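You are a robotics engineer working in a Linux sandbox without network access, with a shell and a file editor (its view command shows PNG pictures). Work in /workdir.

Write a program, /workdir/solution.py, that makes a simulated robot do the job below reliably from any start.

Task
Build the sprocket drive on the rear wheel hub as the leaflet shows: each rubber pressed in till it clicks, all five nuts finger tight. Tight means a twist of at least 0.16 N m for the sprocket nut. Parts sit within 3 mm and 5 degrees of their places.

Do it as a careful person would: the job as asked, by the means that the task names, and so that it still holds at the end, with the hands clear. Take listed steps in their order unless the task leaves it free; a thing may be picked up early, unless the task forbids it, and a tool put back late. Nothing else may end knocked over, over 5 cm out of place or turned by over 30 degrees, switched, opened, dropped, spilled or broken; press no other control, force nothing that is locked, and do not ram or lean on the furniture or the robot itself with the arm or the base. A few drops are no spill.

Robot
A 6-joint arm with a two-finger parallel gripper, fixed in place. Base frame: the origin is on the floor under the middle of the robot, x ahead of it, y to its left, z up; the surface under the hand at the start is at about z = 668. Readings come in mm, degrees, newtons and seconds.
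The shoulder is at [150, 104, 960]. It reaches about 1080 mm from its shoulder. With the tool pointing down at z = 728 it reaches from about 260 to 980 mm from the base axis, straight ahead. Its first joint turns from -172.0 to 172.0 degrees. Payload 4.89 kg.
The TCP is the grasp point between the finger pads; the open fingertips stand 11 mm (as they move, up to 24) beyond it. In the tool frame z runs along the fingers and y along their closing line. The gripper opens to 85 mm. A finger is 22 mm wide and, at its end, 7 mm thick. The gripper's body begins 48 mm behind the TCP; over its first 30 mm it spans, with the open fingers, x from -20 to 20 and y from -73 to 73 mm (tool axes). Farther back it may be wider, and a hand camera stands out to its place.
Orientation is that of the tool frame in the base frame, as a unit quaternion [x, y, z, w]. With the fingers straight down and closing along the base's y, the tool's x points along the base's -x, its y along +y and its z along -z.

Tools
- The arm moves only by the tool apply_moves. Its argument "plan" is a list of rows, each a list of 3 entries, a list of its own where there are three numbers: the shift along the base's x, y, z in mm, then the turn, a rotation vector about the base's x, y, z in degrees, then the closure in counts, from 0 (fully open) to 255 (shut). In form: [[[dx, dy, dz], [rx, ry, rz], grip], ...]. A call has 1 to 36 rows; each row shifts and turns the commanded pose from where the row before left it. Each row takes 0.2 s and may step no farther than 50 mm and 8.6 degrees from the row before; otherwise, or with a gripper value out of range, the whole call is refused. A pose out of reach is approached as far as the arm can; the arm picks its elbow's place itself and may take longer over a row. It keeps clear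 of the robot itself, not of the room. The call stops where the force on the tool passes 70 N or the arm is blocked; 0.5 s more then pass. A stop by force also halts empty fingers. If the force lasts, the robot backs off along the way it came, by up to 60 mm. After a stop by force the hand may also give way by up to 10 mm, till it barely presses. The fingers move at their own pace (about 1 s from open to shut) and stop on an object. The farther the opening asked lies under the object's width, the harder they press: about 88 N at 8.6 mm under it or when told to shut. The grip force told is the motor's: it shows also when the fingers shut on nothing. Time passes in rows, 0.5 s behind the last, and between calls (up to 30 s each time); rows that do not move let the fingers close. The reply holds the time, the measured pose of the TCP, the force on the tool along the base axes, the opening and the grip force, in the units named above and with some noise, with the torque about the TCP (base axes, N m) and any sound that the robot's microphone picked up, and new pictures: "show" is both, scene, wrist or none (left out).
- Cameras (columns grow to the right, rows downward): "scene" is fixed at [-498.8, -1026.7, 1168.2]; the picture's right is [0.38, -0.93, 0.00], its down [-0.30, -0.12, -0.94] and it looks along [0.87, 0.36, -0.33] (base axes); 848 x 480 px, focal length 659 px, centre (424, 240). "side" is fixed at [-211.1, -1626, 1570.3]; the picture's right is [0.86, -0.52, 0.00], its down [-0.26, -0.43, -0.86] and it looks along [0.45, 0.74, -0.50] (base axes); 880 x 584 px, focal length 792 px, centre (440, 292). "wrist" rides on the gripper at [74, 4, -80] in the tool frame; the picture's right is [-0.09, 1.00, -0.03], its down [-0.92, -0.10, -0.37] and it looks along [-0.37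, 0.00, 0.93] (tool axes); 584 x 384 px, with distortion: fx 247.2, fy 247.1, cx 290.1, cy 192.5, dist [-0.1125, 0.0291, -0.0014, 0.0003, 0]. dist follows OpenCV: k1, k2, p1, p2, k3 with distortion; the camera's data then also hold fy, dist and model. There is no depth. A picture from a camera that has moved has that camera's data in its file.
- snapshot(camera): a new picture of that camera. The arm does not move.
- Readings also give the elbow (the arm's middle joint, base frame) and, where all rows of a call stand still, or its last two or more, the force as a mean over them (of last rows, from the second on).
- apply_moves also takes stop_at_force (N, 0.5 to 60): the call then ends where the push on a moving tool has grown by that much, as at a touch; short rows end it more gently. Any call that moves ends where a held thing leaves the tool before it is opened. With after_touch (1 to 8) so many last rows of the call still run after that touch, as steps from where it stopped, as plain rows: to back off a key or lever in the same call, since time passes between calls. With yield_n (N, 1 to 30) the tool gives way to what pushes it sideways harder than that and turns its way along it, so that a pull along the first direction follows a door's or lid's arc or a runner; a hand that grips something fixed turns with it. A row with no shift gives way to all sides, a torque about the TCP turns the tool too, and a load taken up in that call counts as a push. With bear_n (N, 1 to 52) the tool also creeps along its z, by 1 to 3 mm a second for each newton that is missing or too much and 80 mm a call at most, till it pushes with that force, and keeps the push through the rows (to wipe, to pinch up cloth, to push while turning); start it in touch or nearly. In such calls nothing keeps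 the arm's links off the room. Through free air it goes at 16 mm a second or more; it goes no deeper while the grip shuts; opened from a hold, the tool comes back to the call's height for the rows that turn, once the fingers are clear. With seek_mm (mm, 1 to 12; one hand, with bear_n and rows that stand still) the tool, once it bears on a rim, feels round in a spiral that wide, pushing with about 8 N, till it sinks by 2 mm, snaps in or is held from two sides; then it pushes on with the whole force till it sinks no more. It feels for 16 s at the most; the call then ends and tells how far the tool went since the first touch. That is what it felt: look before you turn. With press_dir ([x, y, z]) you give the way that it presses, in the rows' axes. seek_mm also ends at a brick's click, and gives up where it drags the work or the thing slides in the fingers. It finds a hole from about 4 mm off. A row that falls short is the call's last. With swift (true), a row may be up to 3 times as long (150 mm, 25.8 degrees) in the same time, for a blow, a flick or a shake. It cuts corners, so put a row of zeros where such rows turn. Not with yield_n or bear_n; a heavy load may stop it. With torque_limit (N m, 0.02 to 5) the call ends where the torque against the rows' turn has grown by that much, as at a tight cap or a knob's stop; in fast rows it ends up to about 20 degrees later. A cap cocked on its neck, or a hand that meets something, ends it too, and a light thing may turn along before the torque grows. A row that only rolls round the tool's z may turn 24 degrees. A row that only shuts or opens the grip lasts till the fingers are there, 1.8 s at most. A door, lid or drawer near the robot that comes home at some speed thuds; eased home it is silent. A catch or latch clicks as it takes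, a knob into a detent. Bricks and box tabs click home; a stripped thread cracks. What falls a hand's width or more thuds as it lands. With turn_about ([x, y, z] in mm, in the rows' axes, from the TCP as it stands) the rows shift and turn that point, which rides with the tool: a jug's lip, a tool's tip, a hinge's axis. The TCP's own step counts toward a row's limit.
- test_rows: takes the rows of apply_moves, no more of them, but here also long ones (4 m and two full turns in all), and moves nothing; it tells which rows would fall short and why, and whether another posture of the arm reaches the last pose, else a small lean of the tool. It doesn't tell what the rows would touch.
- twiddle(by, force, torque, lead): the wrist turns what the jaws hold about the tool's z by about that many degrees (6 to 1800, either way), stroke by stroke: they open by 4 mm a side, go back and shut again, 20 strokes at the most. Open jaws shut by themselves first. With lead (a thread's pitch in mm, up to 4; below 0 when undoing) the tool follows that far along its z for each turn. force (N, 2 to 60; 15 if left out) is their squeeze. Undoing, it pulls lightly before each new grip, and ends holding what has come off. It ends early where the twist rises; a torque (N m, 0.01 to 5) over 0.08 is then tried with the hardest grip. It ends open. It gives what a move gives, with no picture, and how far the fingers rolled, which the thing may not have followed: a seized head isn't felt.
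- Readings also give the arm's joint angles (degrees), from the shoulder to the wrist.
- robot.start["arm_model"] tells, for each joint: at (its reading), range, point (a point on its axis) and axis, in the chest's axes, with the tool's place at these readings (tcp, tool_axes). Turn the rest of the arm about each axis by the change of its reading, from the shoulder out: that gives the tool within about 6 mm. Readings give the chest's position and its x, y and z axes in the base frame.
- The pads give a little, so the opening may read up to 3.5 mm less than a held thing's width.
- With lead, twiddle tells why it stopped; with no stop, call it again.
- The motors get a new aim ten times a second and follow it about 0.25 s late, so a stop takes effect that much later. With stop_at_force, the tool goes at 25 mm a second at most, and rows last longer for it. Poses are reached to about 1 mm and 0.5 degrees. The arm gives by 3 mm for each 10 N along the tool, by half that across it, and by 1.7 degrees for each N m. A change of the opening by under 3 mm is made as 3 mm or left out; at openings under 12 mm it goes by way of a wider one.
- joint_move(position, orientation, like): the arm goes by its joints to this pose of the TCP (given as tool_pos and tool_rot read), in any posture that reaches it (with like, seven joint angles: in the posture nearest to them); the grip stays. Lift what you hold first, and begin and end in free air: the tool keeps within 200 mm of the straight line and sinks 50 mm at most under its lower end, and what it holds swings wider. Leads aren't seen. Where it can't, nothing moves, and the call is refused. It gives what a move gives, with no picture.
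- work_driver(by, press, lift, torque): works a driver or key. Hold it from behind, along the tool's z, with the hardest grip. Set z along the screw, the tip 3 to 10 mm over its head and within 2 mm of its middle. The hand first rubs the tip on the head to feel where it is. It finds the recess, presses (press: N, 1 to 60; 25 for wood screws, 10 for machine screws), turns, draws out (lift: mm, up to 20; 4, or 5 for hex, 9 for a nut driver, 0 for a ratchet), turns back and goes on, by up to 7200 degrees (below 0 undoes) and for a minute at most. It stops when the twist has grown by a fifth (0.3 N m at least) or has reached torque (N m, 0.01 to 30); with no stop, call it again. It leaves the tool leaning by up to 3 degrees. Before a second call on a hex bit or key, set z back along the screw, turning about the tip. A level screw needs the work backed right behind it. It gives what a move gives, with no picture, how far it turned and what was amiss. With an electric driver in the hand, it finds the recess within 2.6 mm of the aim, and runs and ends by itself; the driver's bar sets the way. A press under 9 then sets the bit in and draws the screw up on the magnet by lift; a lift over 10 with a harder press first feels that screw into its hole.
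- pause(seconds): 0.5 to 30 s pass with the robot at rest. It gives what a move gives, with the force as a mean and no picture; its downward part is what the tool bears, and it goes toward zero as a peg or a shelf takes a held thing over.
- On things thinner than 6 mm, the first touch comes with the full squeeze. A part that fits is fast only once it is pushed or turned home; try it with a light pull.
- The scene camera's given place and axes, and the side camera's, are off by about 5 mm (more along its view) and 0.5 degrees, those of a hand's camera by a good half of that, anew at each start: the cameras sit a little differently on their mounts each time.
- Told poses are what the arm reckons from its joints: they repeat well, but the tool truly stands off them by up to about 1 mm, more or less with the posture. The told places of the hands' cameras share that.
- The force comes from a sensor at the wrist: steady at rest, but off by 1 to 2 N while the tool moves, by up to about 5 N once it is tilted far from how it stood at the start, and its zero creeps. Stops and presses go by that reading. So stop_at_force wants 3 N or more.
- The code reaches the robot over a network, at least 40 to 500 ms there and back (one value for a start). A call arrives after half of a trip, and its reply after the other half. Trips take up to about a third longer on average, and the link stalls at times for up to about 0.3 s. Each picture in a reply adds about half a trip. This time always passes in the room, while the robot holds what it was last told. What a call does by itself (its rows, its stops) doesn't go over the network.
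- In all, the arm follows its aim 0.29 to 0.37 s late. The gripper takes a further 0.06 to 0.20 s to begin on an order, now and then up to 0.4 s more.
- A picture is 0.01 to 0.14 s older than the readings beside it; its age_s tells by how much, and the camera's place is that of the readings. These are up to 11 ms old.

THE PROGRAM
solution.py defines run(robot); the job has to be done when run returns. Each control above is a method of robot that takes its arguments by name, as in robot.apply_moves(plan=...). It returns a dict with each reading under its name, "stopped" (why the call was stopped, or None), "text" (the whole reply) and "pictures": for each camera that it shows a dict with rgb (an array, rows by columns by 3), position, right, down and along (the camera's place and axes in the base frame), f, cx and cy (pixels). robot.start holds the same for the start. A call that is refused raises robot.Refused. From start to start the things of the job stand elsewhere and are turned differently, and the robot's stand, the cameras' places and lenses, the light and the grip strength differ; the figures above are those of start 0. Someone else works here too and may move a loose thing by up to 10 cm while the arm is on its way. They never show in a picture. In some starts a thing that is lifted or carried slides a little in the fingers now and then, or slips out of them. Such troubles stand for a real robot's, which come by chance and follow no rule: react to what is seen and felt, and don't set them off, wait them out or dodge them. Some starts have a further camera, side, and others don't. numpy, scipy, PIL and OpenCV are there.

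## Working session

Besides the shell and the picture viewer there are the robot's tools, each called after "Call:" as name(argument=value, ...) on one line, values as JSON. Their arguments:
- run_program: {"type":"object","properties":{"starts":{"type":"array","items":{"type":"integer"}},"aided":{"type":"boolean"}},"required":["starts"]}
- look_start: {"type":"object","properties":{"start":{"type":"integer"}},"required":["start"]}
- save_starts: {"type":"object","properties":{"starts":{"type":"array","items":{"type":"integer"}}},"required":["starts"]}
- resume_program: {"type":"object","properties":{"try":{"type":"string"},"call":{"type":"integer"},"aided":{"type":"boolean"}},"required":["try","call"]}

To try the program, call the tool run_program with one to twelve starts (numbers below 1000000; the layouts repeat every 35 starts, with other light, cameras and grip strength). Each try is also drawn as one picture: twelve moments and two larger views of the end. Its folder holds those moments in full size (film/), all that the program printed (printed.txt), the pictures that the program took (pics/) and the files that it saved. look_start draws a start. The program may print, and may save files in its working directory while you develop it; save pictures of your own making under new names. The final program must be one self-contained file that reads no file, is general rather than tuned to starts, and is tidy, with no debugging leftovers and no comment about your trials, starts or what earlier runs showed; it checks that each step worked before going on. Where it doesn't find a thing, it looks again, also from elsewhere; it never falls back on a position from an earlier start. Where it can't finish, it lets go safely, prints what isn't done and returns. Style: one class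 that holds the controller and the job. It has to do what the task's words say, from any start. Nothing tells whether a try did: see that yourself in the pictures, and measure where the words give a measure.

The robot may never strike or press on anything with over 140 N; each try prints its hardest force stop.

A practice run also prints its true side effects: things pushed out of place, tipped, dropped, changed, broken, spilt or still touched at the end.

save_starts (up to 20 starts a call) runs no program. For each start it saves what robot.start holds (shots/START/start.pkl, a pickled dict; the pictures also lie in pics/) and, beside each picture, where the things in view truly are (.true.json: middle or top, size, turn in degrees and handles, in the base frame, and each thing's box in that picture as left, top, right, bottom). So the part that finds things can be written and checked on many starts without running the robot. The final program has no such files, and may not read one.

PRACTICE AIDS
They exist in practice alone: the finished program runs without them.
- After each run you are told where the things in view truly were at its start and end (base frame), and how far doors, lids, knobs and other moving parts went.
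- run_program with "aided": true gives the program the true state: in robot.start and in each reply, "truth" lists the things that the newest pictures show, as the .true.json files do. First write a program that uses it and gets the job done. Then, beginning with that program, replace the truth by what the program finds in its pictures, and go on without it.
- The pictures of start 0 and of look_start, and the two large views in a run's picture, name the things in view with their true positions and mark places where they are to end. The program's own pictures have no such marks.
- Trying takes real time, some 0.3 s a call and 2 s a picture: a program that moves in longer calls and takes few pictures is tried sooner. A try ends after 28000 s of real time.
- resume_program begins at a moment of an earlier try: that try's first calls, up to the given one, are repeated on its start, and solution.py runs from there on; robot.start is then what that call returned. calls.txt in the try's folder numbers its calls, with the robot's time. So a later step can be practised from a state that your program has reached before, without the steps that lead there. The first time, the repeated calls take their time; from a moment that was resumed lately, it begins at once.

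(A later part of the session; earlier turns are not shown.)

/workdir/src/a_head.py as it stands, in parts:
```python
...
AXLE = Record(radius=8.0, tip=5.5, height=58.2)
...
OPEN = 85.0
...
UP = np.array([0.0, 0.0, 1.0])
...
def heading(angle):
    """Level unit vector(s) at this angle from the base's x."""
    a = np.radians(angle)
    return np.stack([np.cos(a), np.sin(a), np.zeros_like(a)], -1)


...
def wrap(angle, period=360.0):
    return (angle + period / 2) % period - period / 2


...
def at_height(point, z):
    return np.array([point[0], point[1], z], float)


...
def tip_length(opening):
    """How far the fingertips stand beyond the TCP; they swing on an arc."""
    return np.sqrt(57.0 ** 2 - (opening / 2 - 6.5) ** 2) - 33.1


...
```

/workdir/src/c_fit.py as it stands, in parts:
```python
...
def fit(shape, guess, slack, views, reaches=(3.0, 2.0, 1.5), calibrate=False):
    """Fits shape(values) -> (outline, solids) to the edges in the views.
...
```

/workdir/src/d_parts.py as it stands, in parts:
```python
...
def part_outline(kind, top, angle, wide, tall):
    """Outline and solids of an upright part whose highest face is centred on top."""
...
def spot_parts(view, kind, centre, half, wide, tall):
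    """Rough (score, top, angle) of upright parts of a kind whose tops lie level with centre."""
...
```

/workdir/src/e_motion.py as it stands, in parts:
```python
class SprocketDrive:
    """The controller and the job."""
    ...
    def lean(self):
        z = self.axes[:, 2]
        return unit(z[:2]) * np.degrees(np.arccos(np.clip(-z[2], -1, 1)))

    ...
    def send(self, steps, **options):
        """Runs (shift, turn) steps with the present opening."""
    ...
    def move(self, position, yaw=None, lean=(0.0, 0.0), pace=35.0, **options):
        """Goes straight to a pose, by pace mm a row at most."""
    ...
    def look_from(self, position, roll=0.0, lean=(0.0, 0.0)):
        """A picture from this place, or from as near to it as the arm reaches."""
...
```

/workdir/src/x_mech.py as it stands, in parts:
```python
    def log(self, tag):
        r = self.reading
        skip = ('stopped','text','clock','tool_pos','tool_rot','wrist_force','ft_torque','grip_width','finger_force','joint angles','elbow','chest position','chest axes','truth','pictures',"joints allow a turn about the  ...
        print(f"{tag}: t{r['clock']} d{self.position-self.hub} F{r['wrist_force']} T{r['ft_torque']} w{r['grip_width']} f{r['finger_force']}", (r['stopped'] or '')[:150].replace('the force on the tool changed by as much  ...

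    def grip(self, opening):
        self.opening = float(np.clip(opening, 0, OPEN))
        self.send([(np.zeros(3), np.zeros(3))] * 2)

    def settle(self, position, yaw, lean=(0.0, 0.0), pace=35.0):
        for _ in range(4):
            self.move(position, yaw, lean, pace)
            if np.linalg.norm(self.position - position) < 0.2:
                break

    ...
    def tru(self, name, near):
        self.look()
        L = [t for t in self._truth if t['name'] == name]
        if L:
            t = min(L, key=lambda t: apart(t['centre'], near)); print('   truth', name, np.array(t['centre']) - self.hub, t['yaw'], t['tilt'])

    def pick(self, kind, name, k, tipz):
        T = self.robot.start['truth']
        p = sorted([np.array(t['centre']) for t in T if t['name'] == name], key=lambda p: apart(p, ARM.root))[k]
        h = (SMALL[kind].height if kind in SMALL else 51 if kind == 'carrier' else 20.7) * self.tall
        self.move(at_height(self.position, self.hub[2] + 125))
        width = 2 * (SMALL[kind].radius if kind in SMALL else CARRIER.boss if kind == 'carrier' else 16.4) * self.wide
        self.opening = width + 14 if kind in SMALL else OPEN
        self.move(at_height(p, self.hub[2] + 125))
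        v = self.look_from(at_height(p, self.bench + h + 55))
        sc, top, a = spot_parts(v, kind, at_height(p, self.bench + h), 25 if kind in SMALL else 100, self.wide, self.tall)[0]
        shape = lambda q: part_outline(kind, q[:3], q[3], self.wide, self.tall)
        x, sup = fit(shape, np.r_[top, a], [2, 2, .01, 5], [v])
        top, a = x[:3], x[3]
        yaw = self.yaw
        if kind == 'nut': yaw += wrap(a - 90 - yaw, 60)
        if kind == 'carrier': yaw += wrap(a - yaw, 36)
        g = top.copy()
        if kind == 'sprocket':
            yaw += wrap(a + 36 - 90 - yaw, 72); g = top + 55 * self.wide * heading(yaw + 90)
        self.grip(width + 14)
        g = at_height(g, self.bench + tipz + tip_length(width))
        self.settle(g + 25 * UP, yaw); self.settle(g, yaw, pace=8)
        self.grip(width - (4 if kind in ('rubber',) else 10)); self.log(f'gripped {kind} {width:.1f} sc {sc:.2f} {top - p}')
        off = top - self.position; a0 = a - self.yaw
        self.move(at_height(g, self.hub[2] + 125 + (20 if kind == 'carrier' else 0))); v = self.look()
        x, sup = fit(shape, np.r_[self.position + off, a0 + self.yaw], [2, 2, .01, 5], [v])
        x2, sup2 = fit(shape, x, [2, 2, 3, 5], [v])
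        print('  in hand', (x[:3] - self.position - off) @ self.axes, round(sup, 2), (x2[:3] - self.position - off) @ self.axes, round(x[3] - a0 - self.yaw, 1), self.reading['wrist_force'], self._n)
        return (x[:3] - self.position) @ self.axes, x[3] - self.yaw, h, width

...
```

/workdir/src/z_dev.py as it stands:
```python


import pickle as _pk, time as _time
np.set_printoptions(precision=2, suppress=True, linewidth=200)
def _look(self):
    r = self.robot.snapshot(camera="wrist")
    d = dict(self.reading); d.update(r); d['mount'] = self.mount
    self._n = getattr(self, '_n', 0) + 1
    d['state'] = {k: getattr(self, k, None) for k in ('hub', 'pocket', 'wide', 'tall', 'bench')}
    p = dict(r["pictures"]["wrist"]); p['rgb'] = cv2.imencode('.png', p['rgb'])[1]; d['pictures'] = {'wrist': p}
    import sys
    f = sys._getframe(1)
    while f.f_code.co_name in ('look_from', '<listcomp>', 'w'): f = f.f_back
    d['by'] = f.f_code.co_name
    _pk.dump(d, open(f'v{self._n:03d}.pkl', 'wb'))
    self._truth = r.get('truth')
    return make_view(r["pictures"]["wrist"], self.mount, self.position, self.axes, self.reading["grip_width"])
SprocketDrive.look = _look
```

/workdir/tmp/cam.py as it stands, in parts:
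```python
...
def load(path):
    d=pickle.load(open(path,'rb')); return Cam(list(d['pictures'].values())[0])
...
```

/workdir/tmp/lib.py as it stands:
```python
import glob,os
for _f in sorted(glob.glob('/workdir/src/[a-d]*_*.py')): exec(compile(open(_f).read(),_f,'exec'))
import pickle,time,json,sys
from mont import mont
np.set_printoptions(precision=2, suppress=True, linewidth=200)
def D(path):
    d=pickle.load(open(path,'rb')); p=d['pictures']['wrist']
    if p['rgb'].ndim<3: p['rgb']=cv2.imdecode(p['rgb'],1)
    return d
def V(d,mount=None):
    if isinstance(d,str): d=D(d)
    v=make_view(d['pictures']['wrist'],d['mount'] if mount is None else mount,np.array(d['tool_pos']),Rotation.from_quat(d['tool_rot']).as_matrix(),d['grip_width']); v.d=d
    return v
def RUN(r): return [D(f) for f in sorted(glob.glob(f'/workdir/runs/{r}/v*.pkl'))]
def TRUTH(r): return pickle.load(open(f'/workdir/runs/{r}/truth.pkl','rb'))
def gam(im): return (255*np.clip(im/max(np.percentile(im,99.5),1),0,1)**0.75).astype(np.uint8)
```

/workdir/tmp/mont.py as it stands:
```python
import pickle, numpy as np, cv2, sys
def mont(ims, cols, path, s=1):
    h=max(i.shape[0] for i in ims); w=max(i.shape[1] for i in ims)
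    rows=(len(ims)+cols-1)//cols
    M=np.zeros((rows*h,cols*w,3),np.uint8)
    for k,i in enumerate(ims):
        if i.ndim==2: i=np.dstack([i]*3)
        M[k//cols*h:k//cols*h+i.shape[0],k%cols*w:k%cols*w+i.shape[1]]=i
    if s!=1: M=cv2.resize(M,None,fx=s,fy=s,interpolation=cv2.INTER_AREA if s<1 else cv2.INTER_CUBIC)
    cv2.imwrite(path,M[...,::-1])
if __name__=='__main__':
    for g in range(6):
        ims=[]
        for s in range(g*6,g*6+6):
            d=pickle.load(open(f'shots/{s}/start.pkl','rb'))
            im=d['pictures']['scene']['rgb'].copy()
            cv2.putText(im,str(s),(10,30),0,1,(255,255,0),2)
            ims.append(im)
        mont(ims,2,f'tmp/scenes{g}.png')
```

Call:
run_program(starts=[3], aided=true)

```text
start 3: the program ran to its end; ended at 844 s after 310 calls; force stops 1, the hardest at 70 N; side effects: none; picture: runs/007_start3/film.png
truly, at the start (base frame, mm): distance sleeve middle [518.0, -111.0, 813.0], turned 57.0 degrees; sprocket carrier middle [756.0, 283.0, 836.0], turned 144.0 degrees; rear sprocket middle [798.0, -201.0, 827.0], turned -116.0 degrees; wheel spacer middle [504.0, -55.0, 815.0], turned 177.0 degrees; cush rubber middle [575.0, 15.0, 821.0], turned 56.0 degrees; cush rubber middle [515.0, 158.0, 821.0], turned 171.0 degrees; cush rubber middle [616.0, 452.0, 821.0], turned 16.0 degrees; cush rubber middle [615.0, 275.0, 821.0], turned 93.0 degrees; cush rubber middle [389.0, 102.0, 821.0], turned -6.0 degrees; sprocket nut middle [501.0, 88.0, 814.0], turned -44.0 degrees; sprocket nut middle [591.0, -168.0, 814.0], turned -137.0 degrees; sprocket nut middle [542.0, -210.0, 814.0], turned -171.0 degrees; sprocket nut middle [830.0, -36.0, 814.0], turned -56.0 degrees; sprocket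 nut middle [580.0, 131.0, 814.0], turned 43.0 degrees
truly, at the end (base frame, mm): distance sleeve middle [713.0, 9.0, 888.0], turned 75.0 degrees; sprocket carrier middle [713.0, 9.0, 899.0], turned 131.0 degrees; rear sprocket middle [802.0, -199.0, 827.0], turned -113.0 degrees; wheel spacer middle [504.0, -55.0, 815.0], turned 177.0 degrees; cush rubber middle [675.0, 32.0, 878.0], turned 40.0 degrees; cush rubber middle [722.0, 52.0, 878.0], turned -114.0 degrees; cush rubber middle [730.0, -31.0, 878.0], turned -78.0 degrees; cush rubber middle [768.0, 426.0, 820.0], turned 132.0 degrees; cush rubber middle [756.0, 13.0, 879.0], turned 3.0 degrees; sprocket nut middle [754.0, 45.0, 916.0], turned -60.0 degrees; sprocket nut middle [591.0, -168.0, 814.0], turned -137.0 degrees; sprocket nut middle [692.0, 59.0, 916.0], turned 179.0 degrees; sprocket nut middle [830.0, -36.0, 814.0], turned -56.0 degrees; sprocket nut middle [580.0, 131.0, 814.0], turned 43.0 degrees; hub leaflet middle [991.0, -87.0, 957.0], turned -87.0 degrees; sprocket rest middle [794.0, -222.0, 815.0], turned -79.0 degrees
 at 70 N', 'stopped in row 13': "the force on the tool changed by as much as was asked; the commanded pose now lies on the row's line, as far along as the tool got"}
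twiddle: t540.2 d[40.98 35.75 59.5 ] F[-0.2, 0.7, -0.1] T[-0.1, -0.04, -0.01] w26.4 f0.0  {'stops so far': '1, the hardest at 70 N', 'fingers rolled': 1050.0, 'strokes': 7}
clock: 540.2
tool_pos: [752.9, 45.0, 941.9]
tool_rot: [0.987, 0.162, -0.003, 0.003]
wrist_force: [-0.2, 0.7, -0.1]
mean force: [-0.25, 0.79, -0.12]
ft_torque: [-0.1, -0.04, -0.01]
grip_width: 26.4
finger_force: 0.0
joint angles: [-7.2, 30.7, 0.0, 80.4, 110.9, 90.5, 154.1]
elbow: [275.9, -19.9, 1325.1]
chest position: [0.0, -0.0, 960.3]
chest axes: [[1.0, 0.0, 0.0], [0.0, 1.0, 0.0], [0.0, 0.0, 1.0]]
stops so far: 1, the hardest at 70 N
fingers rolled: 1050.0
strokes: 7
twiddle: t603.5 d[41.88 35.35 54.5 ] F[-0.5, 0.3, -0.2] T[-0.06, -0.09, -0.01] w26.4 f0.0  {'stops so far': '1, the hardest at 70 N', 'fingers rolled': 900.0, 'strokes': 6}
twiddle: t639.9 d[41.48 35.15 54.  ] F[-1.0, -0.5, -0.9] T[0.08, -0.16, -0.01] w25.9 f0.0 the twist at the wrist rose to the torque asked for {'stops so far': '1, the hardest at 70 N', 'fingers rolled': 231.0, 'strokes': 4}
   truth sprocket nut [42.08 35.75 33.6 ] -60.0 0
gripped nut 17.3 sc 0.85 [-1.13  0.73  5.56]: t662.5 d[-170.82 -218.65  -48.3 ] F[-0.8, -0.2, -0.7] T[0.02, -0.11, -0.01] w17.3 f57.9  {'stops so far': '1, the hardest at 70 N'}
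  in hand [-0.04  0.31  0.  ] 0.78 [ 0.55  0.26 -0.67] 0.4 [-1.2, -1.0, -1.3] 40
down -2.1: t675.6 d[-21.52  48.85  64.1 ] F[-0.9, 0.0, 1.0] T[-0.05, -0.09, 0.01] w17.3 f58.5 stopped in row 11: TOUCH's line, as far along as the tool got {'stops so far': '1, the hardest at 70 N', 'stopped in row 11': "the force on the tool changed by as much as was asked; the commanded pose now lies on the row's line, as far along as the tool got"}
twiddle: t742.1 d[-21.92  49.75  61.6 ] F[-0.6, 0.1, -0.7] T[-0.03, -0.1, -0.02] w26.4 f0.0  {'stops so far': '1, the hardest at 70 N', 'fingers rolled': 1050.0, 'strokes': 7}
twiddle: t805.4 d[-19.92  49.35  58.6 ] F[-1.2, 0.2, -0.2] T[-0.04, -0.18, 0.0] w25.9 f0.0  {'stops so far': '1, the hardest at 70 N', 'fingers rolled': 900.0, 'strokes': 6}
twiddle: t842.0 d[-20.22  49.85  57.9 ] F[-0.7, 0.9, -0.2] T[-0.15, -0.11, 0.0] w25.9 f0.0 the twist at the wrist rose to the torque asked for {'stops so far': '1, the hardest at 70 N', 'fingers rolled': 231.0, 'strokes': 4}
   truth sprocket nut [-19.92  49.75  33.6 ] 179.0 0
```

```bash
cd /workdir; sed -e "s/'stopped in row [0-9]*': \"the force on the tool changed[^\"]*\"//; s/'stops so far': '1, the hardest at 70 N',\? \?//; s/TOUCH's line, as far along as the tool got/TOUCH/; s/{}//" runs/007_start3/printed.txt | head -68 | cut -c1-330
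```

```text
hub [711.92   9.25 882.78] 5.498149199084103 1.0167100029610416 1.099124893392674 [ 0.83 -0.65 -1.94  0.08  0.    0.23] 808.0423817080384
axle: t46.0 d[-0.12 -0.25 87.12] F[-0.8, 1.3, 0.8] T[-0.21, -0.13, 0.0] w0.0 f47.6 stopped in row 16: TOUCH 
dz -0.38011645446579223 bench 807.6622652535726 807.471826799728
gripped sleeve 27.5 sc 0.74 [-1.24  0.54  5.46]: t77.1 d[-194.82 -119.05  -49.2 ] F[-1.4, 0.8, 1.0] T[-0.1, -0.2, 0.0] w28.5 f54.3  
  in hand [-0.76  0.67  0.  ] 0.64 [ 1.99  0.46 -2.7 ] -0.0 [-0.5, 0.2, 0.0] 12
over: t84.3 d[-0.62  0.25 97.7 ] F[-1.0, 0.3, 0.1] T[-0.06, -0.14, 0.01] w28.5 f54.4  
down 0.2: t90.5 d[-0.22  0.15 25.9 ] F[-0.3, 1.2, 1.3] T[-0.18, -0.09, 0.01] w28.5 f54.6 stopped in row 28: TOUCH 
   truth distance sleeve [ 1.08 -0.25  5.6 ] 76.0 0
gripped rubber 25.8 sc 0.91 [-1.05 -0.15 12.85]: t114.4 d[-324.02   92.85  -36.  ] F[-0.7, 0.8, 0.5] T[-0.12, -0.1, 0.01] w23.7 f10.0  
  in hand [-0.66  0.67  0.  ] 0.67 [-3.55  0.44  3.35] -0.0 [-1.9, 0.4, 0.3] 15
down -12.2: t130.8 d[42.68  4.15 26.7 ] F[-0.2, 0.6, 0.4] T[-0.12, -0.16, 0.02] w25.3 f22.1  
touch 10.1: t140.2 d[42.98  3.95 33.9 ] F[-0.7, 0.1, 1.0] T[-0.02, -0.12, 0.02] w7.2 f0.1 stopped in row 22: TOUCH 
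  press 10.1: t141.8 d[43.08  3.95 33.9 ] F[-1.0, -0.2, 4.3] T[0.03, -0.07, 0.01] w7.2 f0.0  
  press 10.0: t143.5 d[43.08  3.95 33.8 ] F[-2.4, -0.1, 8.5] T[0.04, -0.08, 0.01] w7.2 f0.2  
  press 10.0: t145.1 d[43.18  3.85 33.8 ] F[-3.2, 0.0, 12.8] T[0.04, -0.03, 0.02] w7.2 f0.1  
  press 10.0: t146.7 d[43.18  3.85 33.8 ] F[-4.2, 0.5, 16.6] T[0.02, -0.01, 0.02] w7.2 f0.0  
  press 9.9: t148.3 d[43.18  3.85 33.7 ] F[-4.9, 0.9, 20.7] T[-0.01, 0.04, 0.02] w7.2 f0.0  
  press 9.9: t150.0 d[43.18  3.85 33.7 ] F[-5.9, 0.6, 25.0] T[0.07, 0.04, 0.02] w7.2 f0.0  
  press 9.9: t151.6 d[43.18  3.85 33.7 ] F[-6.7, 0.6, 28.9] T[0.08, 0.08, 0.02] w7.2 f0.0  
   truth cush rubber [45.08  4.75 -3.4 ] 4.0 0
gripped rubber 25.8 sc 0.91 [-0.64 -0.18 12.85]: t173.7 d[-197.62  148.55  -35.6 ] F[-1.2, 0.3, 1.0] T[-0.04, -0.17, 0.01] w24.0 f15.4  
  in hand [0.02 0.5  0.  ] 0.44 [-4.49  0.11  5.43] 0.0 [-1.1, 0.6, -0.9] 18
down -12.6: t190.6 d[ 9.78 42.55 26.7 ] F[-1.1, 0.3, -0.1] T[-0.05, -0.18, 0.02] w26.4 f29.5  
touch 10.4: t200.3 d[ 9.88 42.45 34.2 ] F[-1.7, -0.1, 0.7] T[0.01, -0.25, 0.02] w8.3 f0.0 stopped in row 23: TOUCH 
  press 10.3: t201.9 d[ 9.98 42.45 34.1 ] F[-1.9, 0.1, 4.5] T[-0.02, -0.25, 0.02] w8.3 f0.1  
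  press 10.3: t203.5 d[ 9.78 42.75 34.1 ] F[-1.1, -0.9, 8.3] T[0.01, -0.24, 0.01] w8.3 f0.0  
  press 10.2: t205.2 d[10.18 42.65 34.  ] F[-2.4, 0.1, 12.8] T[-0.01, -0.15, 0.01] w8.3 f0.1  
  press 10.2: t206.8 d[ 9.88 42.45 34.  ] F[-1.2, 0.4, 16.6] T[0.05, -0.24, 0.01] w8.3 f0.0  
  press 8.6: t209.1 d[10.18 41.55 32.4 ] F[-0.4, 0.3, 16.1] T[-0.17, -0.19, -0.01] w6.7 f0.1  {'heard': 'snap'}
  press 8.5: t210.7 d[10.18 41.55 32.3 ] F[-2.7, -0.1, 20.7] T[-0.09, -0.16, 0.01] w8.0 f0.1  
  press 8.5: t212.3 d[10.28 41.55 32.3 ] F[-3.2, -0.2, 25.0] T[-0.06, -0.05, 0.01] w8.0 f0.5  
   truth cush rubber [10.08 42.75 -4.4 ] -114.0 0
gripped rubber 25.8 sc 0.91 [-1.19  0.12 12.85]: t234.9 d[-138.02    5.75  -35.9 ] F[-0.7, 0.4, 1.7] T[-0.06, -0.17, 0.01] w24.0 f11.6  
  in hand [-0.05 -0.53  0.  ] 0.51 [-3.77  0.35  4.34] -0.0 [-1.8, 0.4, 0.3] 21
down -12.6: t249.7 d[-37.52  22.55  26.4 ] F[-1.3, -1.3, 0.3] T[-0.12, -0.16, -0.01] w25.6 f23.7  
touch 10.5: t259.4 d[-37.42  22.05  34.3 ] F[-0.9, 0.6, 1.7] T[-0.09, -0.15, 0.01] w7.2 f0.0 stopped in row 23: TOUCH 
  bear 8.8: t262.2 d[-37.82  22.15  32.6 ] F[-10.8, 2.4, 50.0] T[-0.08, 0.31, -0.01] w7.2 f0.2  {'heard': 'snap'}
   truth cush rubber [-36.92  22.75  -4.4 ] 40.0 0
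gripped rubber 25.8 sc 0.90 [-1.02 -0.21 12.85]: t284.0 d[-98.02 264.45 -35.5 ] F[-1.2, -0.2, 0.7] T[0.07, -0.19, 0.0] w24.0 f12.3  
  in hand [ 2.91 -0.29 -0.01] 0.21 [ 2.84 -0.28  0.06] 0.0 [-1.2, -0.2, -0.3] 24
down -13.0: t299.3 d[-30.12 -27.35  26.4 ] F[-1.6, 0.2, 0.4] T[-0.04, -0.23, 0.01] w21.1 f0.1  
touch 0.2: t311.1 d[-32.72 -29.25  24.  ] F[-1.2, -0.4, 1.0] T[0.04, -0.17, 0.01] w8.3 f0.0 stopped in row 31: TOUCH 
  bear -3.4: t313.9 d[-26.12 -36.75  20.4 ] F[8.3, -13.5, 49.4] T[-0.6, -0.22, 0.09] w12.0 f15.5  
   truth cush rubber [-36.92  22.75  -4.4 ] 40.0 0
gripped rubber 25.8 sc 0.92 [-0.36 -0.84 12.85]: t337.8 d[-96.12 441.55 -35.5 ] F[-0.8, 0.5, 0.2] T[-0.05, -0.12, 0.0] w24.0 f15.6  
  in hand [-0.14 -0.97 -0.  ] 0.52 [-4.53  0.03  5.15] 0.0 [-1.1, 0.4, 0.9] 27
down -12.8: t350.7 d[ 17.88 -39.45  26.6 ] F[-1.7, 0.7, 0.5] T[-0.1, -0.22, 0.01] w26.4 f31.5  
touch 10.1: t360.4 d[ 17.88 -40.05  33.9 ] F[-0.5, 0.3, 0.8] T[-0.07, -0.11, 0.03] w8.3 f0.1 stopped in row 23: TOUCH 
  bear 9.1: t362.3 d[ 19.38 -39.45  32.9 ] F[-1.1, 0.8, 2.4] T[0.03, -0.18, 0.0] w8.0 f0.1 stopped in row 7: the force on the tool passed its limit at 70 N (the readings are from after the stop); the commanded pose is now the measured one {'heard': 'snap', 'stopped in row 7': 'the force on the tool passed its limit at 70 N (the 
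   truth cush rubber [ 18.08 -40.25  -4.4 ] -78.0 0
gripped carrier 39.9 sc 0.91 [-0.59 -0.5  27.53]: t385.9 d[ 43.38 273.25 -13.8 ] F[-0.3, 0.5, 1.0] T[0.11, -0.04, 0.0] w40.8 f58.9  
  in hand [-0.32 -0.19 -0.01] 0.53 [ 0.   -0.29 -0.58] 0.1 [-1.1, -0.4, -4.0] 30
over: t395.8 d[ -0.02   0.55 111.5 ] F[-0.8, -0.6, -3.8] T[0.08, -0.12, 0.0] w40.8 f58.8  
down top 44.0: t401.6 d[ 0.48 -0.05 49.1 ] F[-0.1, -0.2, -2.1] T[0.03, -0.05, 0.02] w40.8 f58.7 stopped in row 25: TOUCH 
   truth sprocket carrier [ 1.08  0.75 16.6 ] 132.0 0
gripped sprocket 33.3 sc 0.95 [-0.26 -0.18  3.23]: t425.5 d[ 124.68 -169.85  -35.5 ] F[-0.8, 0.6, 0.7] T[-0.16, -0.01, -0.07] w34.4 f58.7  
  in hand [0.71 0.7  0.  ] 0.17 [ 1.18 -0.01  0.87] 1.2 [-0.7, 0.2, 0.0] 33
over: t434.8 d[13.08 54.05 95.1 ] F[-1.1, 0.6, 0.0] T[-0.08, -0.16, -0.01] w23.2 f0.0  
down top 27.1: t442.0 d[13.68 53.35 43.4 ] F[-0.4, -0.8, 2.2] T[0.0, -0.08, 0.01] w23.2 f0.2 stopped in row 32: TOUCH 
open: t443.9 d[14.08 54.15 42.5 ] F[-1.1, 0.2, 0.3] T[-0.02, -0.17, 0.0] w39.2 f0.0  
   truth rear sprocket [  90.08 -208.25  -55.4 ] -113.0 0
gripped nut 17.3 sc 0.94 [-1.42  0.18  5.56]: t461.6 d[-212.32   78.95  -48.5 ] F[-1.2, -0.1, 1.0] T[0.0, -0.18, 0.0] w17.3 f57.7  
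  in hand [-0.23  0.4   0.  ] 1.0 [ 0.28  0.37 -0.62] 0.6 [-1.0, -0.3, 0.7] 37
down -2.0: t474.9 d[40.38 36.25 64.  ] F[-0.7, 0.6, 1.2] T[-0.19, -0.1, -0.01] w17.3 f57.3 stopped in row 13: TOUCH 
twiddle: t540.2 d[40.98 35.75 59.5 ] F[-0.2, 0.7, -0.1] T[-0.1, -0.04, -0.01] w26.4 f0.0  {'fingers rolled': 1050.0, 'strokes': 7}
clock: 540.2
tool_pos: [752.9, 45.0, 941.9]
tool_rot: [0.987, 0.162, -0.003, 0.003]
```

```bash
cd /workdir
cd tmp; cat > t6.py <<'E'
from lib import *
ds=RUN('007_start3'); ims=[]
for n in [12,15,24,30,33,34,37,38,41]:
    d=ds[n-1]; print(n,d['tool_pos'],d['grip_width'],d['finger_force'],(d['stopped'] or '')[:200],d.get('heard'))
    im=gam(d['pictures']['wrist']['rgb']); cv2.putText(im,str(n),(5,25),0,.8,(255,255,0),2); ims.append(im)
mont(ims,3,'m.png',0.9)
E
python3 t6.py
```

```text
12 [516.3, -109.9, 1007.4] 28.5 54.9  None
15 [387.5, 102.0, 1007.4] 23.7 9.9  None
24 [613.6, 274.8, 1006.8] 21.1 0.1  thud
30 [755.5, 282.9, 1026.5] 40.8 58.7  None
33 [836.4, -160.5, 964.1] 23.2 0.1  None
34 [725.6, 62.6, 925.8] 23.2 0.2  None
37 [498.9, 88.2, 1007.9] 17.3 57.6  None
38 [753.7, 44.3, 976.2] 25.9 0.0  None
41 [692.0, 59.3, 980.7] 25.9 0.1  None
```

View /workdir/tmp/m.png

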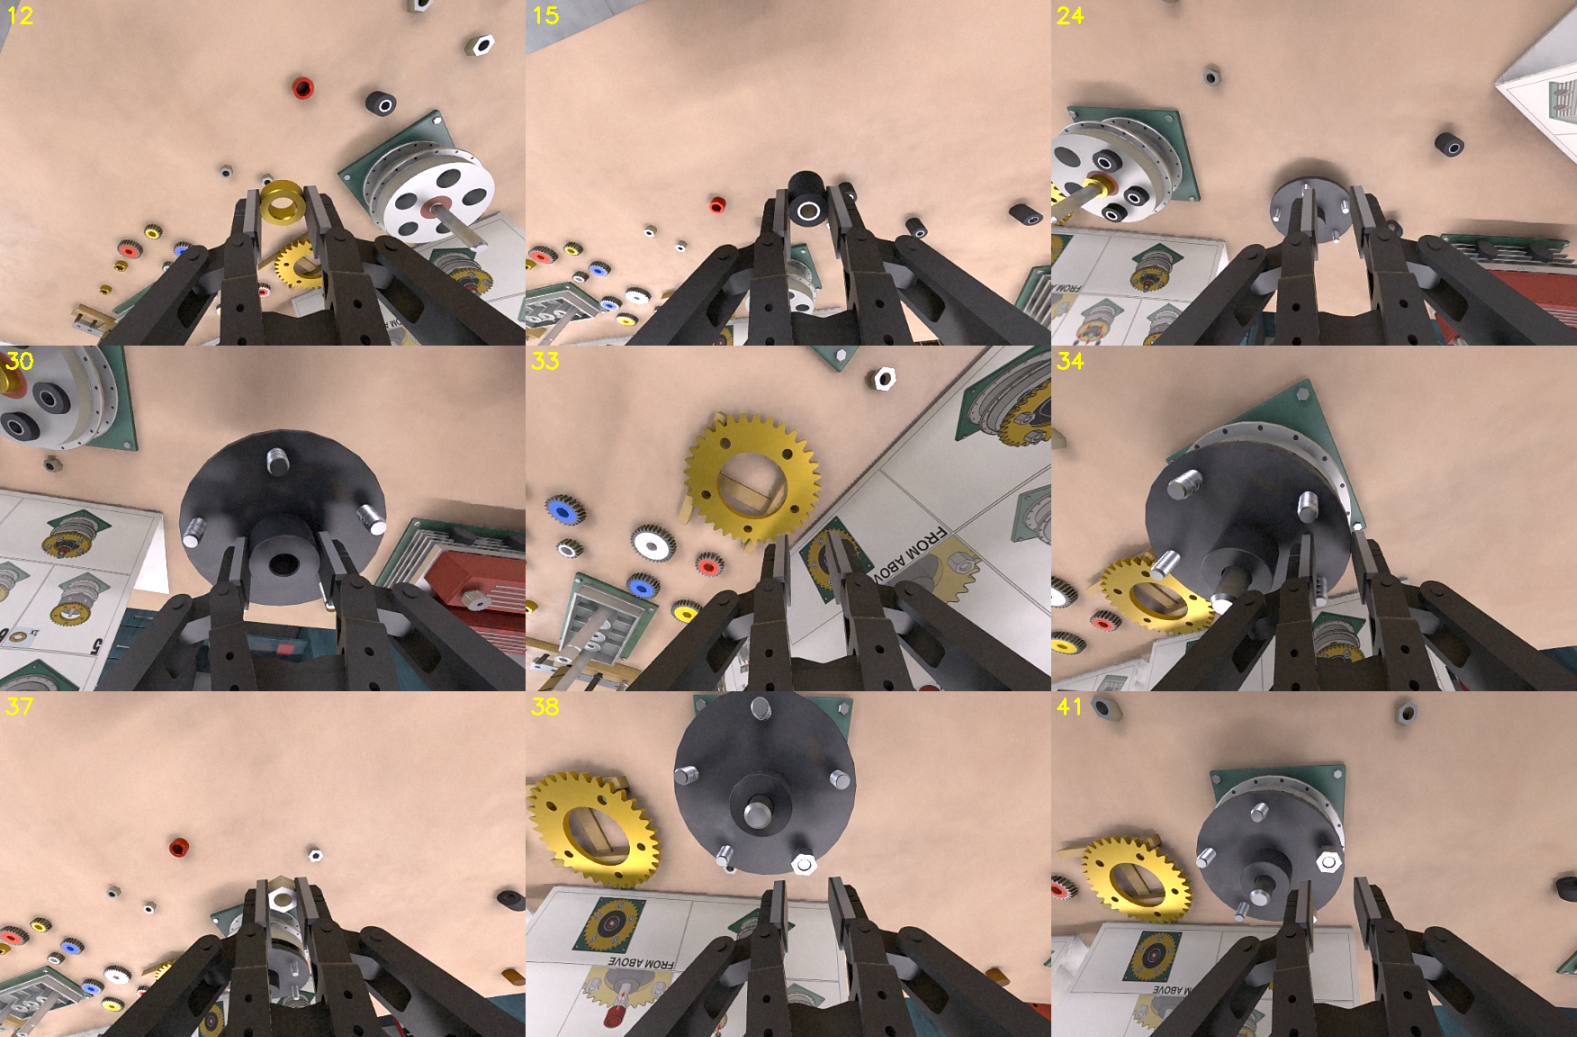

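```bash
cd /workdir/tmp; python3 - <<'E'
from lib import *
ds=RUN('007_start3')
for n in (24,33): print(ds[n-1]['text'].split('chest position')[0][-330:], ds[n-1]['text'].split('chest axes')[-1], [k for k in ds[n-1]][10:])
print(ds[32]['state'], ds[32]['mount'].tolist())
for n in (24,25,26,27): print(ds[n-1]['clock'],[ (t['centre'],t['tilt'],t['yaw']) for t in ds[n-1]['truth'] if t['name']=='cush rubber' and t['centre'][2]<860])
E
awk '$2>402 && $2<432' ../runs/007_start3/calls.txt | tr '\n' ';'
```

```text
taken taken ['elbow', "joints allow a turn about the tool's z of", 'chest position', 'chest axes', 'heard', 'stopped in row 6', 'truth', 'pictures', 'taken', 'mount', 'state', 'by']
taken taken ['elbow', "joints allow a turn about the tool's z of", 'chest position', 'chest axes', 'stops so far', 'stopped in row 4', 'truth', 'pictures', 'taken', 'mount', 'state', 'by']
{'hub': array([711.92,   9.25, 882.4 ]), 'pocket': np.float64(5.498149199084103), 'wide': np.float64(1.0167100029610416), 'tall': np.float64(1.099124893392674), 'bench': np.float64(807.471826799728)} [0.8441858989095475, -0.8384548640203896, -1.607955401470271, 0.07701371776685575, 0.003114265510881534, 0.22562581670056]
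286.1 [([616.0, 452.0, 821.0], 0, 16.0), ([767.0, 425.0, 823.0], 80, 102.0)]
315.8 [([616.0, 452.0, 821.0], 0, 16.0), ([768.0, 426.0, 820.0], 90, 132.0)]
323.3 [([616.0, 452.0, 821.0], 0, 16.0), ([768.0, 426.0, 820.0], 90, 132.0)]
339.8 [([768.0, 426.0, 820.0], 90, 132.0)]
231 403.2 s apply_moves;232 404.6 s apply_moves;233 404.9 s snapshot;234 406.2 s apply_moves;235 408.6 s apply_moves;236 410.5 s apply_moves;237 410.6 s snapshot;238 412.8 s apply_moves;239 414.5 s apply_moves;240 415.7 s apply_moves;241 416.9 s apply_moves;242 418.1 s apply_moves;243 420.0 s apply_moves;244 421.2 s apply_moves;245 422.4 s apply_moves;246 423.6 s apply_moves;247 425.5 s apply_moves;248 426.9 s apply_moves;249 427.1 s snapshot;250 429.9 s apply_moves;251 431.2 s apply_moves;
```

```bash
cd /workdir; python3 - <<'E'
import pickle
for n in (24,33):
    d=pickle.load(open(f'runs/007_start3/v{n:03d}.pkl','rb')); print([v for k,v in d.items() if k.startswith('stopped in')])
s=open('src/x_mech.py').read()
s=s[:s.index('    def pick')].replace("{k: v for k, v in r.items() if k not in skip}","{k: v for k, v in r.items() if k not in skip and not k.startswith('stop')}").replace("[:150].replace('the force on the tool changed by as much as was asked; the commanded pose now lies on the row','TOUCH')","[:60]")
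open('src/x_util.py','w').write(s)
E
cat > src/x_spr.py <<'E'
    def work(self):
        self.hub = np.array([711.92, 9.25, 882.4]); self.pocket = 5.498; self.wide = 1.0167; self.tall = 1.0991; self.bench = 807.47
        self.mount = np.array([0.844, -0.838, -1.608, 0.077, 0.003, 0.2256])
        p = np.array([798, -201, self.bench + 20.7 * self.tall]); width = 33.3; z0 = np.zeros(3)
        for tipz, squeeze, pace in ((15.9, 10, 3), (15.9, 4, 3), (13, 10, 3), (13, 10, 30), (15.9, 10, 30), (10, 10, 30)):
            self.opening = OPEN
            v = self.look_from(p + 75 * UP)
            sc, top, a = spot_parts(v, 'sprocket', p, 100, self.wide, self.tall)[0]
            x, sup = fit(lambda q: part_outline('sprocket', q[:3], q[3], self.wide, self.tall), np.r_[top, a], [2, 2, .01, 5], [v])
            yaw = self.yaw; yaw += wrap(x[3] + 36 - 90 - yaw, 72)
            g = at_height(x[:3] + 55 * self.wide * heading(yaw + 90), self.bench + tipz + tip_length(width))
            self.grip(width + 12); self.settle(g + 25 * UP, yaw); self.move(g, yaw, pace=3, stop_at_force=6); self.log(f'at {tipz} {squeeze} {pace} {self.position - g}')
            self.grip(width - squeeze); self.log(' gripped')
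            for dz in (8, 20):
                self.move(g + dz * UP, yaw, pace=pace); self.log(f' lift {dz}')
            self.tru('rear sprocket', p)
            self.reading = self.robot.pause(seconds=5); self.tru('rear sprocket', p)
            self.move(g, yaw, pace=3, stop_at_force=6); self.grip(width + 12); self.move(g + 50 * UP)


def run(robot):
    SprocketDrive(robot).work()
E
cd src; cat a_head.py b_vision.py c_fit.py d_parts.py e_motion.py f_find.py x_util.py x_spr.py z_dev.py > ../solution.py
```

```text
['the held thing left the tool; the commanded pose is now the measured one']
['the held thing left the tool; the commanded pose is now the measured one']
```

Call:
resume_program(try="007_start3", call=236, aided=true)

```text
start 3: the program ran to its end; ended at 578 s after 99 calls; force stops 1, the hardest at 70 N; side effects: none; picture: runs/008_start3/film.png
truly, at the start (base frame, mm): distance sleeve middle [518.0, -111.0, 813.0], turned 57.0 degrees; sprocket carrier middle [756.0, 283.0, 836.0], turned 144.0 degrees; rear sprocket middle [798.0, -201.0, 827.0], turned -116.0 degrees; wheel spacer middle [504.0, -55.0, 815.0], turned 177.0 degrees; cush rubber middle [575.0, 15.0, 821.0], turned 56.0 degrees; cush rubber middle [515.0, 158.0, 821.0], turned 171.0 degrees; cush rubber middle [616.0, 452.0, 821.0], turned 16.0 degrees; cush rubber middle [615.0, 275.0, 821.0], turned 93.0 degrees; cush rubber middle [389.0, 102.0, 821.0], turned -6.0 degrees; sprocket nut middle [501.0, 88.0, 814.0], turned -44.0 degrees; sprocket nut middle [591.0, -168.0, 814.0], turned -137.0 degrees; sprocket nut middle [542.0, -210.0, 814.0], turned -171.0 degrees; sprocket nut middle [830.0, -36.0, 814.0], turned -56.0 degrees; sprocket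 nut middle [580.0, 131.0, 814.0], turned 43.0 degrees
truly, at the end (base frame, mm): distance sleeve middle [713.0, 9.0, 888.0], turned 76.0 degrees; sprocket carrier middle [713.0, 10.0, 899.0], turned 132.0 degrees; rear sprocket middle [798.0, -207.0, 827.0], turned -113.0 degrees; wheel spacer middle [504.0, -55.0, 815.0], turned 177.0 degrees; cush rubber middle [675.0, 32.0, 878.0], turned 40.0 degrees; cush rubber middle [722.0, 52.0, 878.0], turned -114.0 degrees; cush rubber middle [730.0, -31.0, 878.0], turned -78.0 degrees; cush rubber middle [768.0, 426.0, 820.0], turned 132.0 degrees; cush rubber middle [757.0, 14.0, 879.0], turned 4.0 degrees; sprocket nut middle [501.0, 88.0, 814.0], turned -44.0 degrees; sprocket nut middle [591.0, -168.0, 814.0], turned -137.0 degrees; sprocket nut middle [542.0, -210.0, 814.0], turned -171.0 degrees; sprocket nut middle [830.0, -36.0, 814.0], turned -56.0 degrees; sprocket nut middle [580.0, 131.0, 814.0], turned 43.0 degrees; sprocket rest middle [799.0, -220.0, 815.0], turned -77.0 degrees; hub leaflet middle [991.0, -87.0, 957.0], turned -87.0 degrees
5  -35.1 ] F[-0.8, 0.1, 0.3] T[-0.14, -0.27, 0.04] w34.7 f45.6  
 lift 8: t454.9 d[ 125.68 -170.05  -28.1 ] F[-1.1, -0.2, -2.4] T[0.1, -0.24, -0.03] w34.7 f45.5  
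 lift 20: t456.9 d[ 125.18 -169.25  -15.9 ] F[-1.1, 0.4, -1.8] T[0.03, -0.24, -0.02] w34.7 f45.3  
   truth rear sprocket [  87.08 -209.25  -36.4 ] -115.0 1
   truth rear sprocket [  87.08 -209.25  -36.4 ] -115.0 1
at 13 10 3 [0.11 0.36 0.84]: t480.5 d[ 126.28 -168.55  -38.1 ] F[-1.1, 0.8, 2.0] T[-0.13, -0.16, 0.0] w45.1 f0.3  
 gripped: t482.4 d[ 126.18 -169.05  -36.7 ] F[-2.3, -0.9, 4.9] T[-0.12, -0.19, -0.03] w34.4 f58.2  
 lift 8: t483.8 d[ 126.08 -168.45  -34.4 ] F[-1.5, 0.0, -2.1] T[0.08, -0.3, -0.02] w34.4 f58.7  
 lift 20: t486.0 d[ 125.98 -168.85  -17.8 ] F[-1.2, 0.1, -2.0] T[0.06, -0.25, -0.02] w34.4 f59.0  
   truth rear sprocket [  89.08 -209.25  -36.4 ] -115.0 1
   truth rear sprocket [  89.08 -209.25  -36.4 ] -115.0 1
at 13 10 30 [-0.1   0.13  0.14]: t506.8 d[ 123.88 -170.05  -38.8 ] F[-0.4, 0.2, 0.1] T[-0.03, -0.06, 0.0] w44.8 f0.0  
 gripped: t508.6 d[ 123.78 -169.95  -38.4 ] F[-0.6, 0.5, 2.1] T[0.1, -0.03, 0.01] w34.4 f58.7  
 lift 8: t509.9 d[ 124.98 -170.65  -31.5 ] F[-0.6, 0.0, -1.6] T[0.05, -0.15, -0.03] w34.4 f58.9  
 lift 20: t511.1 d[ 123.28 -170.25  -18.5 ] F[-1.3, 0.3, -1.7] T[0.04, -0.26, -0.01] w34.4 f58.8  
   truth rear sprocket [  87.08 -212.25  -35.4 ] -113.0 0
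   truth rear sprocket [  87.08 -212.25  -35.4 ] -113.0 0
at 15.9 10 30 [-0.53 -0.11 -0.66]: t534.5 d[ 119.98 -173.15  -36.7 ] F[-1.3, 0.4, 0.6] T[-0.07, -0.2, -0.01] w44.8 f0.1  
 gripped: t536.4 d[ 119.98 -173.25  -36.6 ] F[-1.2, 0.9, 0.5] T[-0.03, -0.3, -0.01] w34.7 f58.2  
 lift 8: t537.6 d[ 120.68 -173.25  -28.  ] F[-1.2, 0.6, -1.9] T[-0.01, -0.24, -0.02] w34.7 f59.1  
 lift 20: t538.8 d[ 120.48 -172.85  -16.1 ] F[-0.3, 0.1, -2.5] T[0.07, -0.14, -0.02] w34.7 f58.1  
   truth rear sprocket [  85.08 -215.25  -34.4 ] -112.0 0
   truth rear sprocket [  85.08 -215.25  -34.4 ] -112.0 0
at 10 10 30 [-0.56  0.68 -0.36]: t562.1 d[ 120.48 -172.95  -42.3 ] F[-0.4, 0.5, 0.3] T[-0.08, -0.06, 0.0] w44.8 f0.1  
 gripped: t564.0 d[ 120.38 -172.95  -42.1 ] F[-0.6, -0.1, 2.6] T[0.04, -0.02, -0.01] w34.7 f59.3  
 lift 8: t565.2 d[ 120.88 -174.15  -34.  ] F[-0.7, -0.7, -2.7] T[0.18, -0.16, -0.02] w34.7 f58.7  
 lift 20: t566.4 d[ 121.28 -173.35  -21.9 ] F[-1.0, -1.5, -3.1] T[0.28, -0.22, -0.02] w34.7 f58.8  
   truth rear sprocket [  86.08 -216.25  -35.4 ] -112.0 1
   truth rear sprocket [  86.08 -216.25  -35.4 ] -112.0 1
```

```bash
cd /workdir; head -8 runs/008_start3/printed.txt | cut -c1-220
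```

```text
at 15.9 10 3 [0.12 0.05 0.04]: t422.4 d[ 124.48 -169.65  -36.  ] F[-1.1, -0.3, 0.8] T[0.05, -0.16, 0.0] w45.1 f0.0  
 gripped: t424.2 d[ 124.48 -169.55  -35.8 ] F[-0.8, -0.4, -0.2] T[-0.01, -0.21, -0.01] w34.4 f58.7  
 lift 8: t426.2 d[ 124.88 -169.45  -27.8 ] F[-0.9, 0.3, 0.1] T[-0.09, -0.15, -0.02] w23.2 f0.2 stopped in row 4: the held thing left the tool; the commande 
 lift 20: t428.0 d[ 124.28 -170.25  -15.9 ] F[-1.2, 0.3, -0.4] T[-0.04, -0.18, -0.03] w23.2 f0.1  
   truth rear sprocket [  88.08 -210.25  -55.4 ] -115.0 0
   truth rear sprocket [  88.08 -210.25  -55.4 ] -115.0 0
at 15.9 4 3 [ 0.94 -0.18  0.84]: t451.4 d[ 126.78 -169.95  -35.2 ] F[-1.1, 0.2, 0.5] T[-0.03, -0.16, 0.0] w45.1 f0.0  
 gripped: t453.3 d[ 126.78 -169.95  -35.1 ] F[-0.8, 0.1, 0.3] T[-0.14, -0.27, 0.04] w34.7 f45.6  
```

```bash
cd /workdir
awk '$2>470 && $2<545' runs/007_start3/calls.txt | tr '\n' ';'
cat > src/x_nut.py <<'E'
    def roll(self, by, rate, **o):
        n = int(abs(by) / rate - 1e-6) + 1
        self.send([(np.zeros(3), -UP * by / n)] * n, **o)

    def work(self):
        self.hub = np.array([711.92, 9.25, 882.4]); self.pocket = 5.498; self.wide = 1.0167; self.tall = 1.0991; self.bench = 807.47
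        self.mount = np.array([0.844, -0.838, -1.608, 0.077, 0.003, 0.2256])
        w = 17.3; self.opening = w - 10; p = self.position; t0 = _time.time()
        L = lambda t: self.log(f"{t} j{self.reading['joint angles'][-1]}")
        L('start'); self.tru('sprocket nut', p)
        self.send([(-UP * 1.5, np.zeros(3))]); L('push')
        self.roll(150, 23, torque_limit=0.12); L('first'); self.tru('sprocket nut', p)
        total = 150
        for k in range(9):
            self.grip(w + 8); self.roll(-300, 23)
            self.move(p - UP * min(9.5, total / 360 * 1.65))
            self.grip(w - 2); L(' regrip')
            j = self.reading['joint angles'][-1]
            self.roll(300, 23 if total < 1500 else 8, torque_limit=0.12); total += self.reading['joint angles'][-1] - j; L(f'stroke {total:.0f}'); self.tru('sprocket nut', p)
            if self.reading['stopped']: break
        print('real', _time.time() - t0)
        self.grip(w + 8); L('open'); self.roll(-60 * int((self.reading['joint angles'][-1] + 160) / 60), 23); self.grip(0); L('hard')
        for k in range(24):
            self.roll(2 if k < 14 else 5, 8); L('  step')
            if k % 6 == 5: self.tru('sprocket nut', p)
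        self.grip(w + 8); self.tru('sprocket nut', p)


def run(robot):
    SprocketDrive(robot).work()
E
cd src; cat a_head.py b_vision.py c_fit.py d_parts.py e_motion.py f_find.py x_util.py x_nut.py z_dev.py > ../solution.py
```

```text
276 470.5 s apply_moves;277 471.7 s apply_moves;278 474.9 s apply_moves;279 540.2 s twiddle;
```

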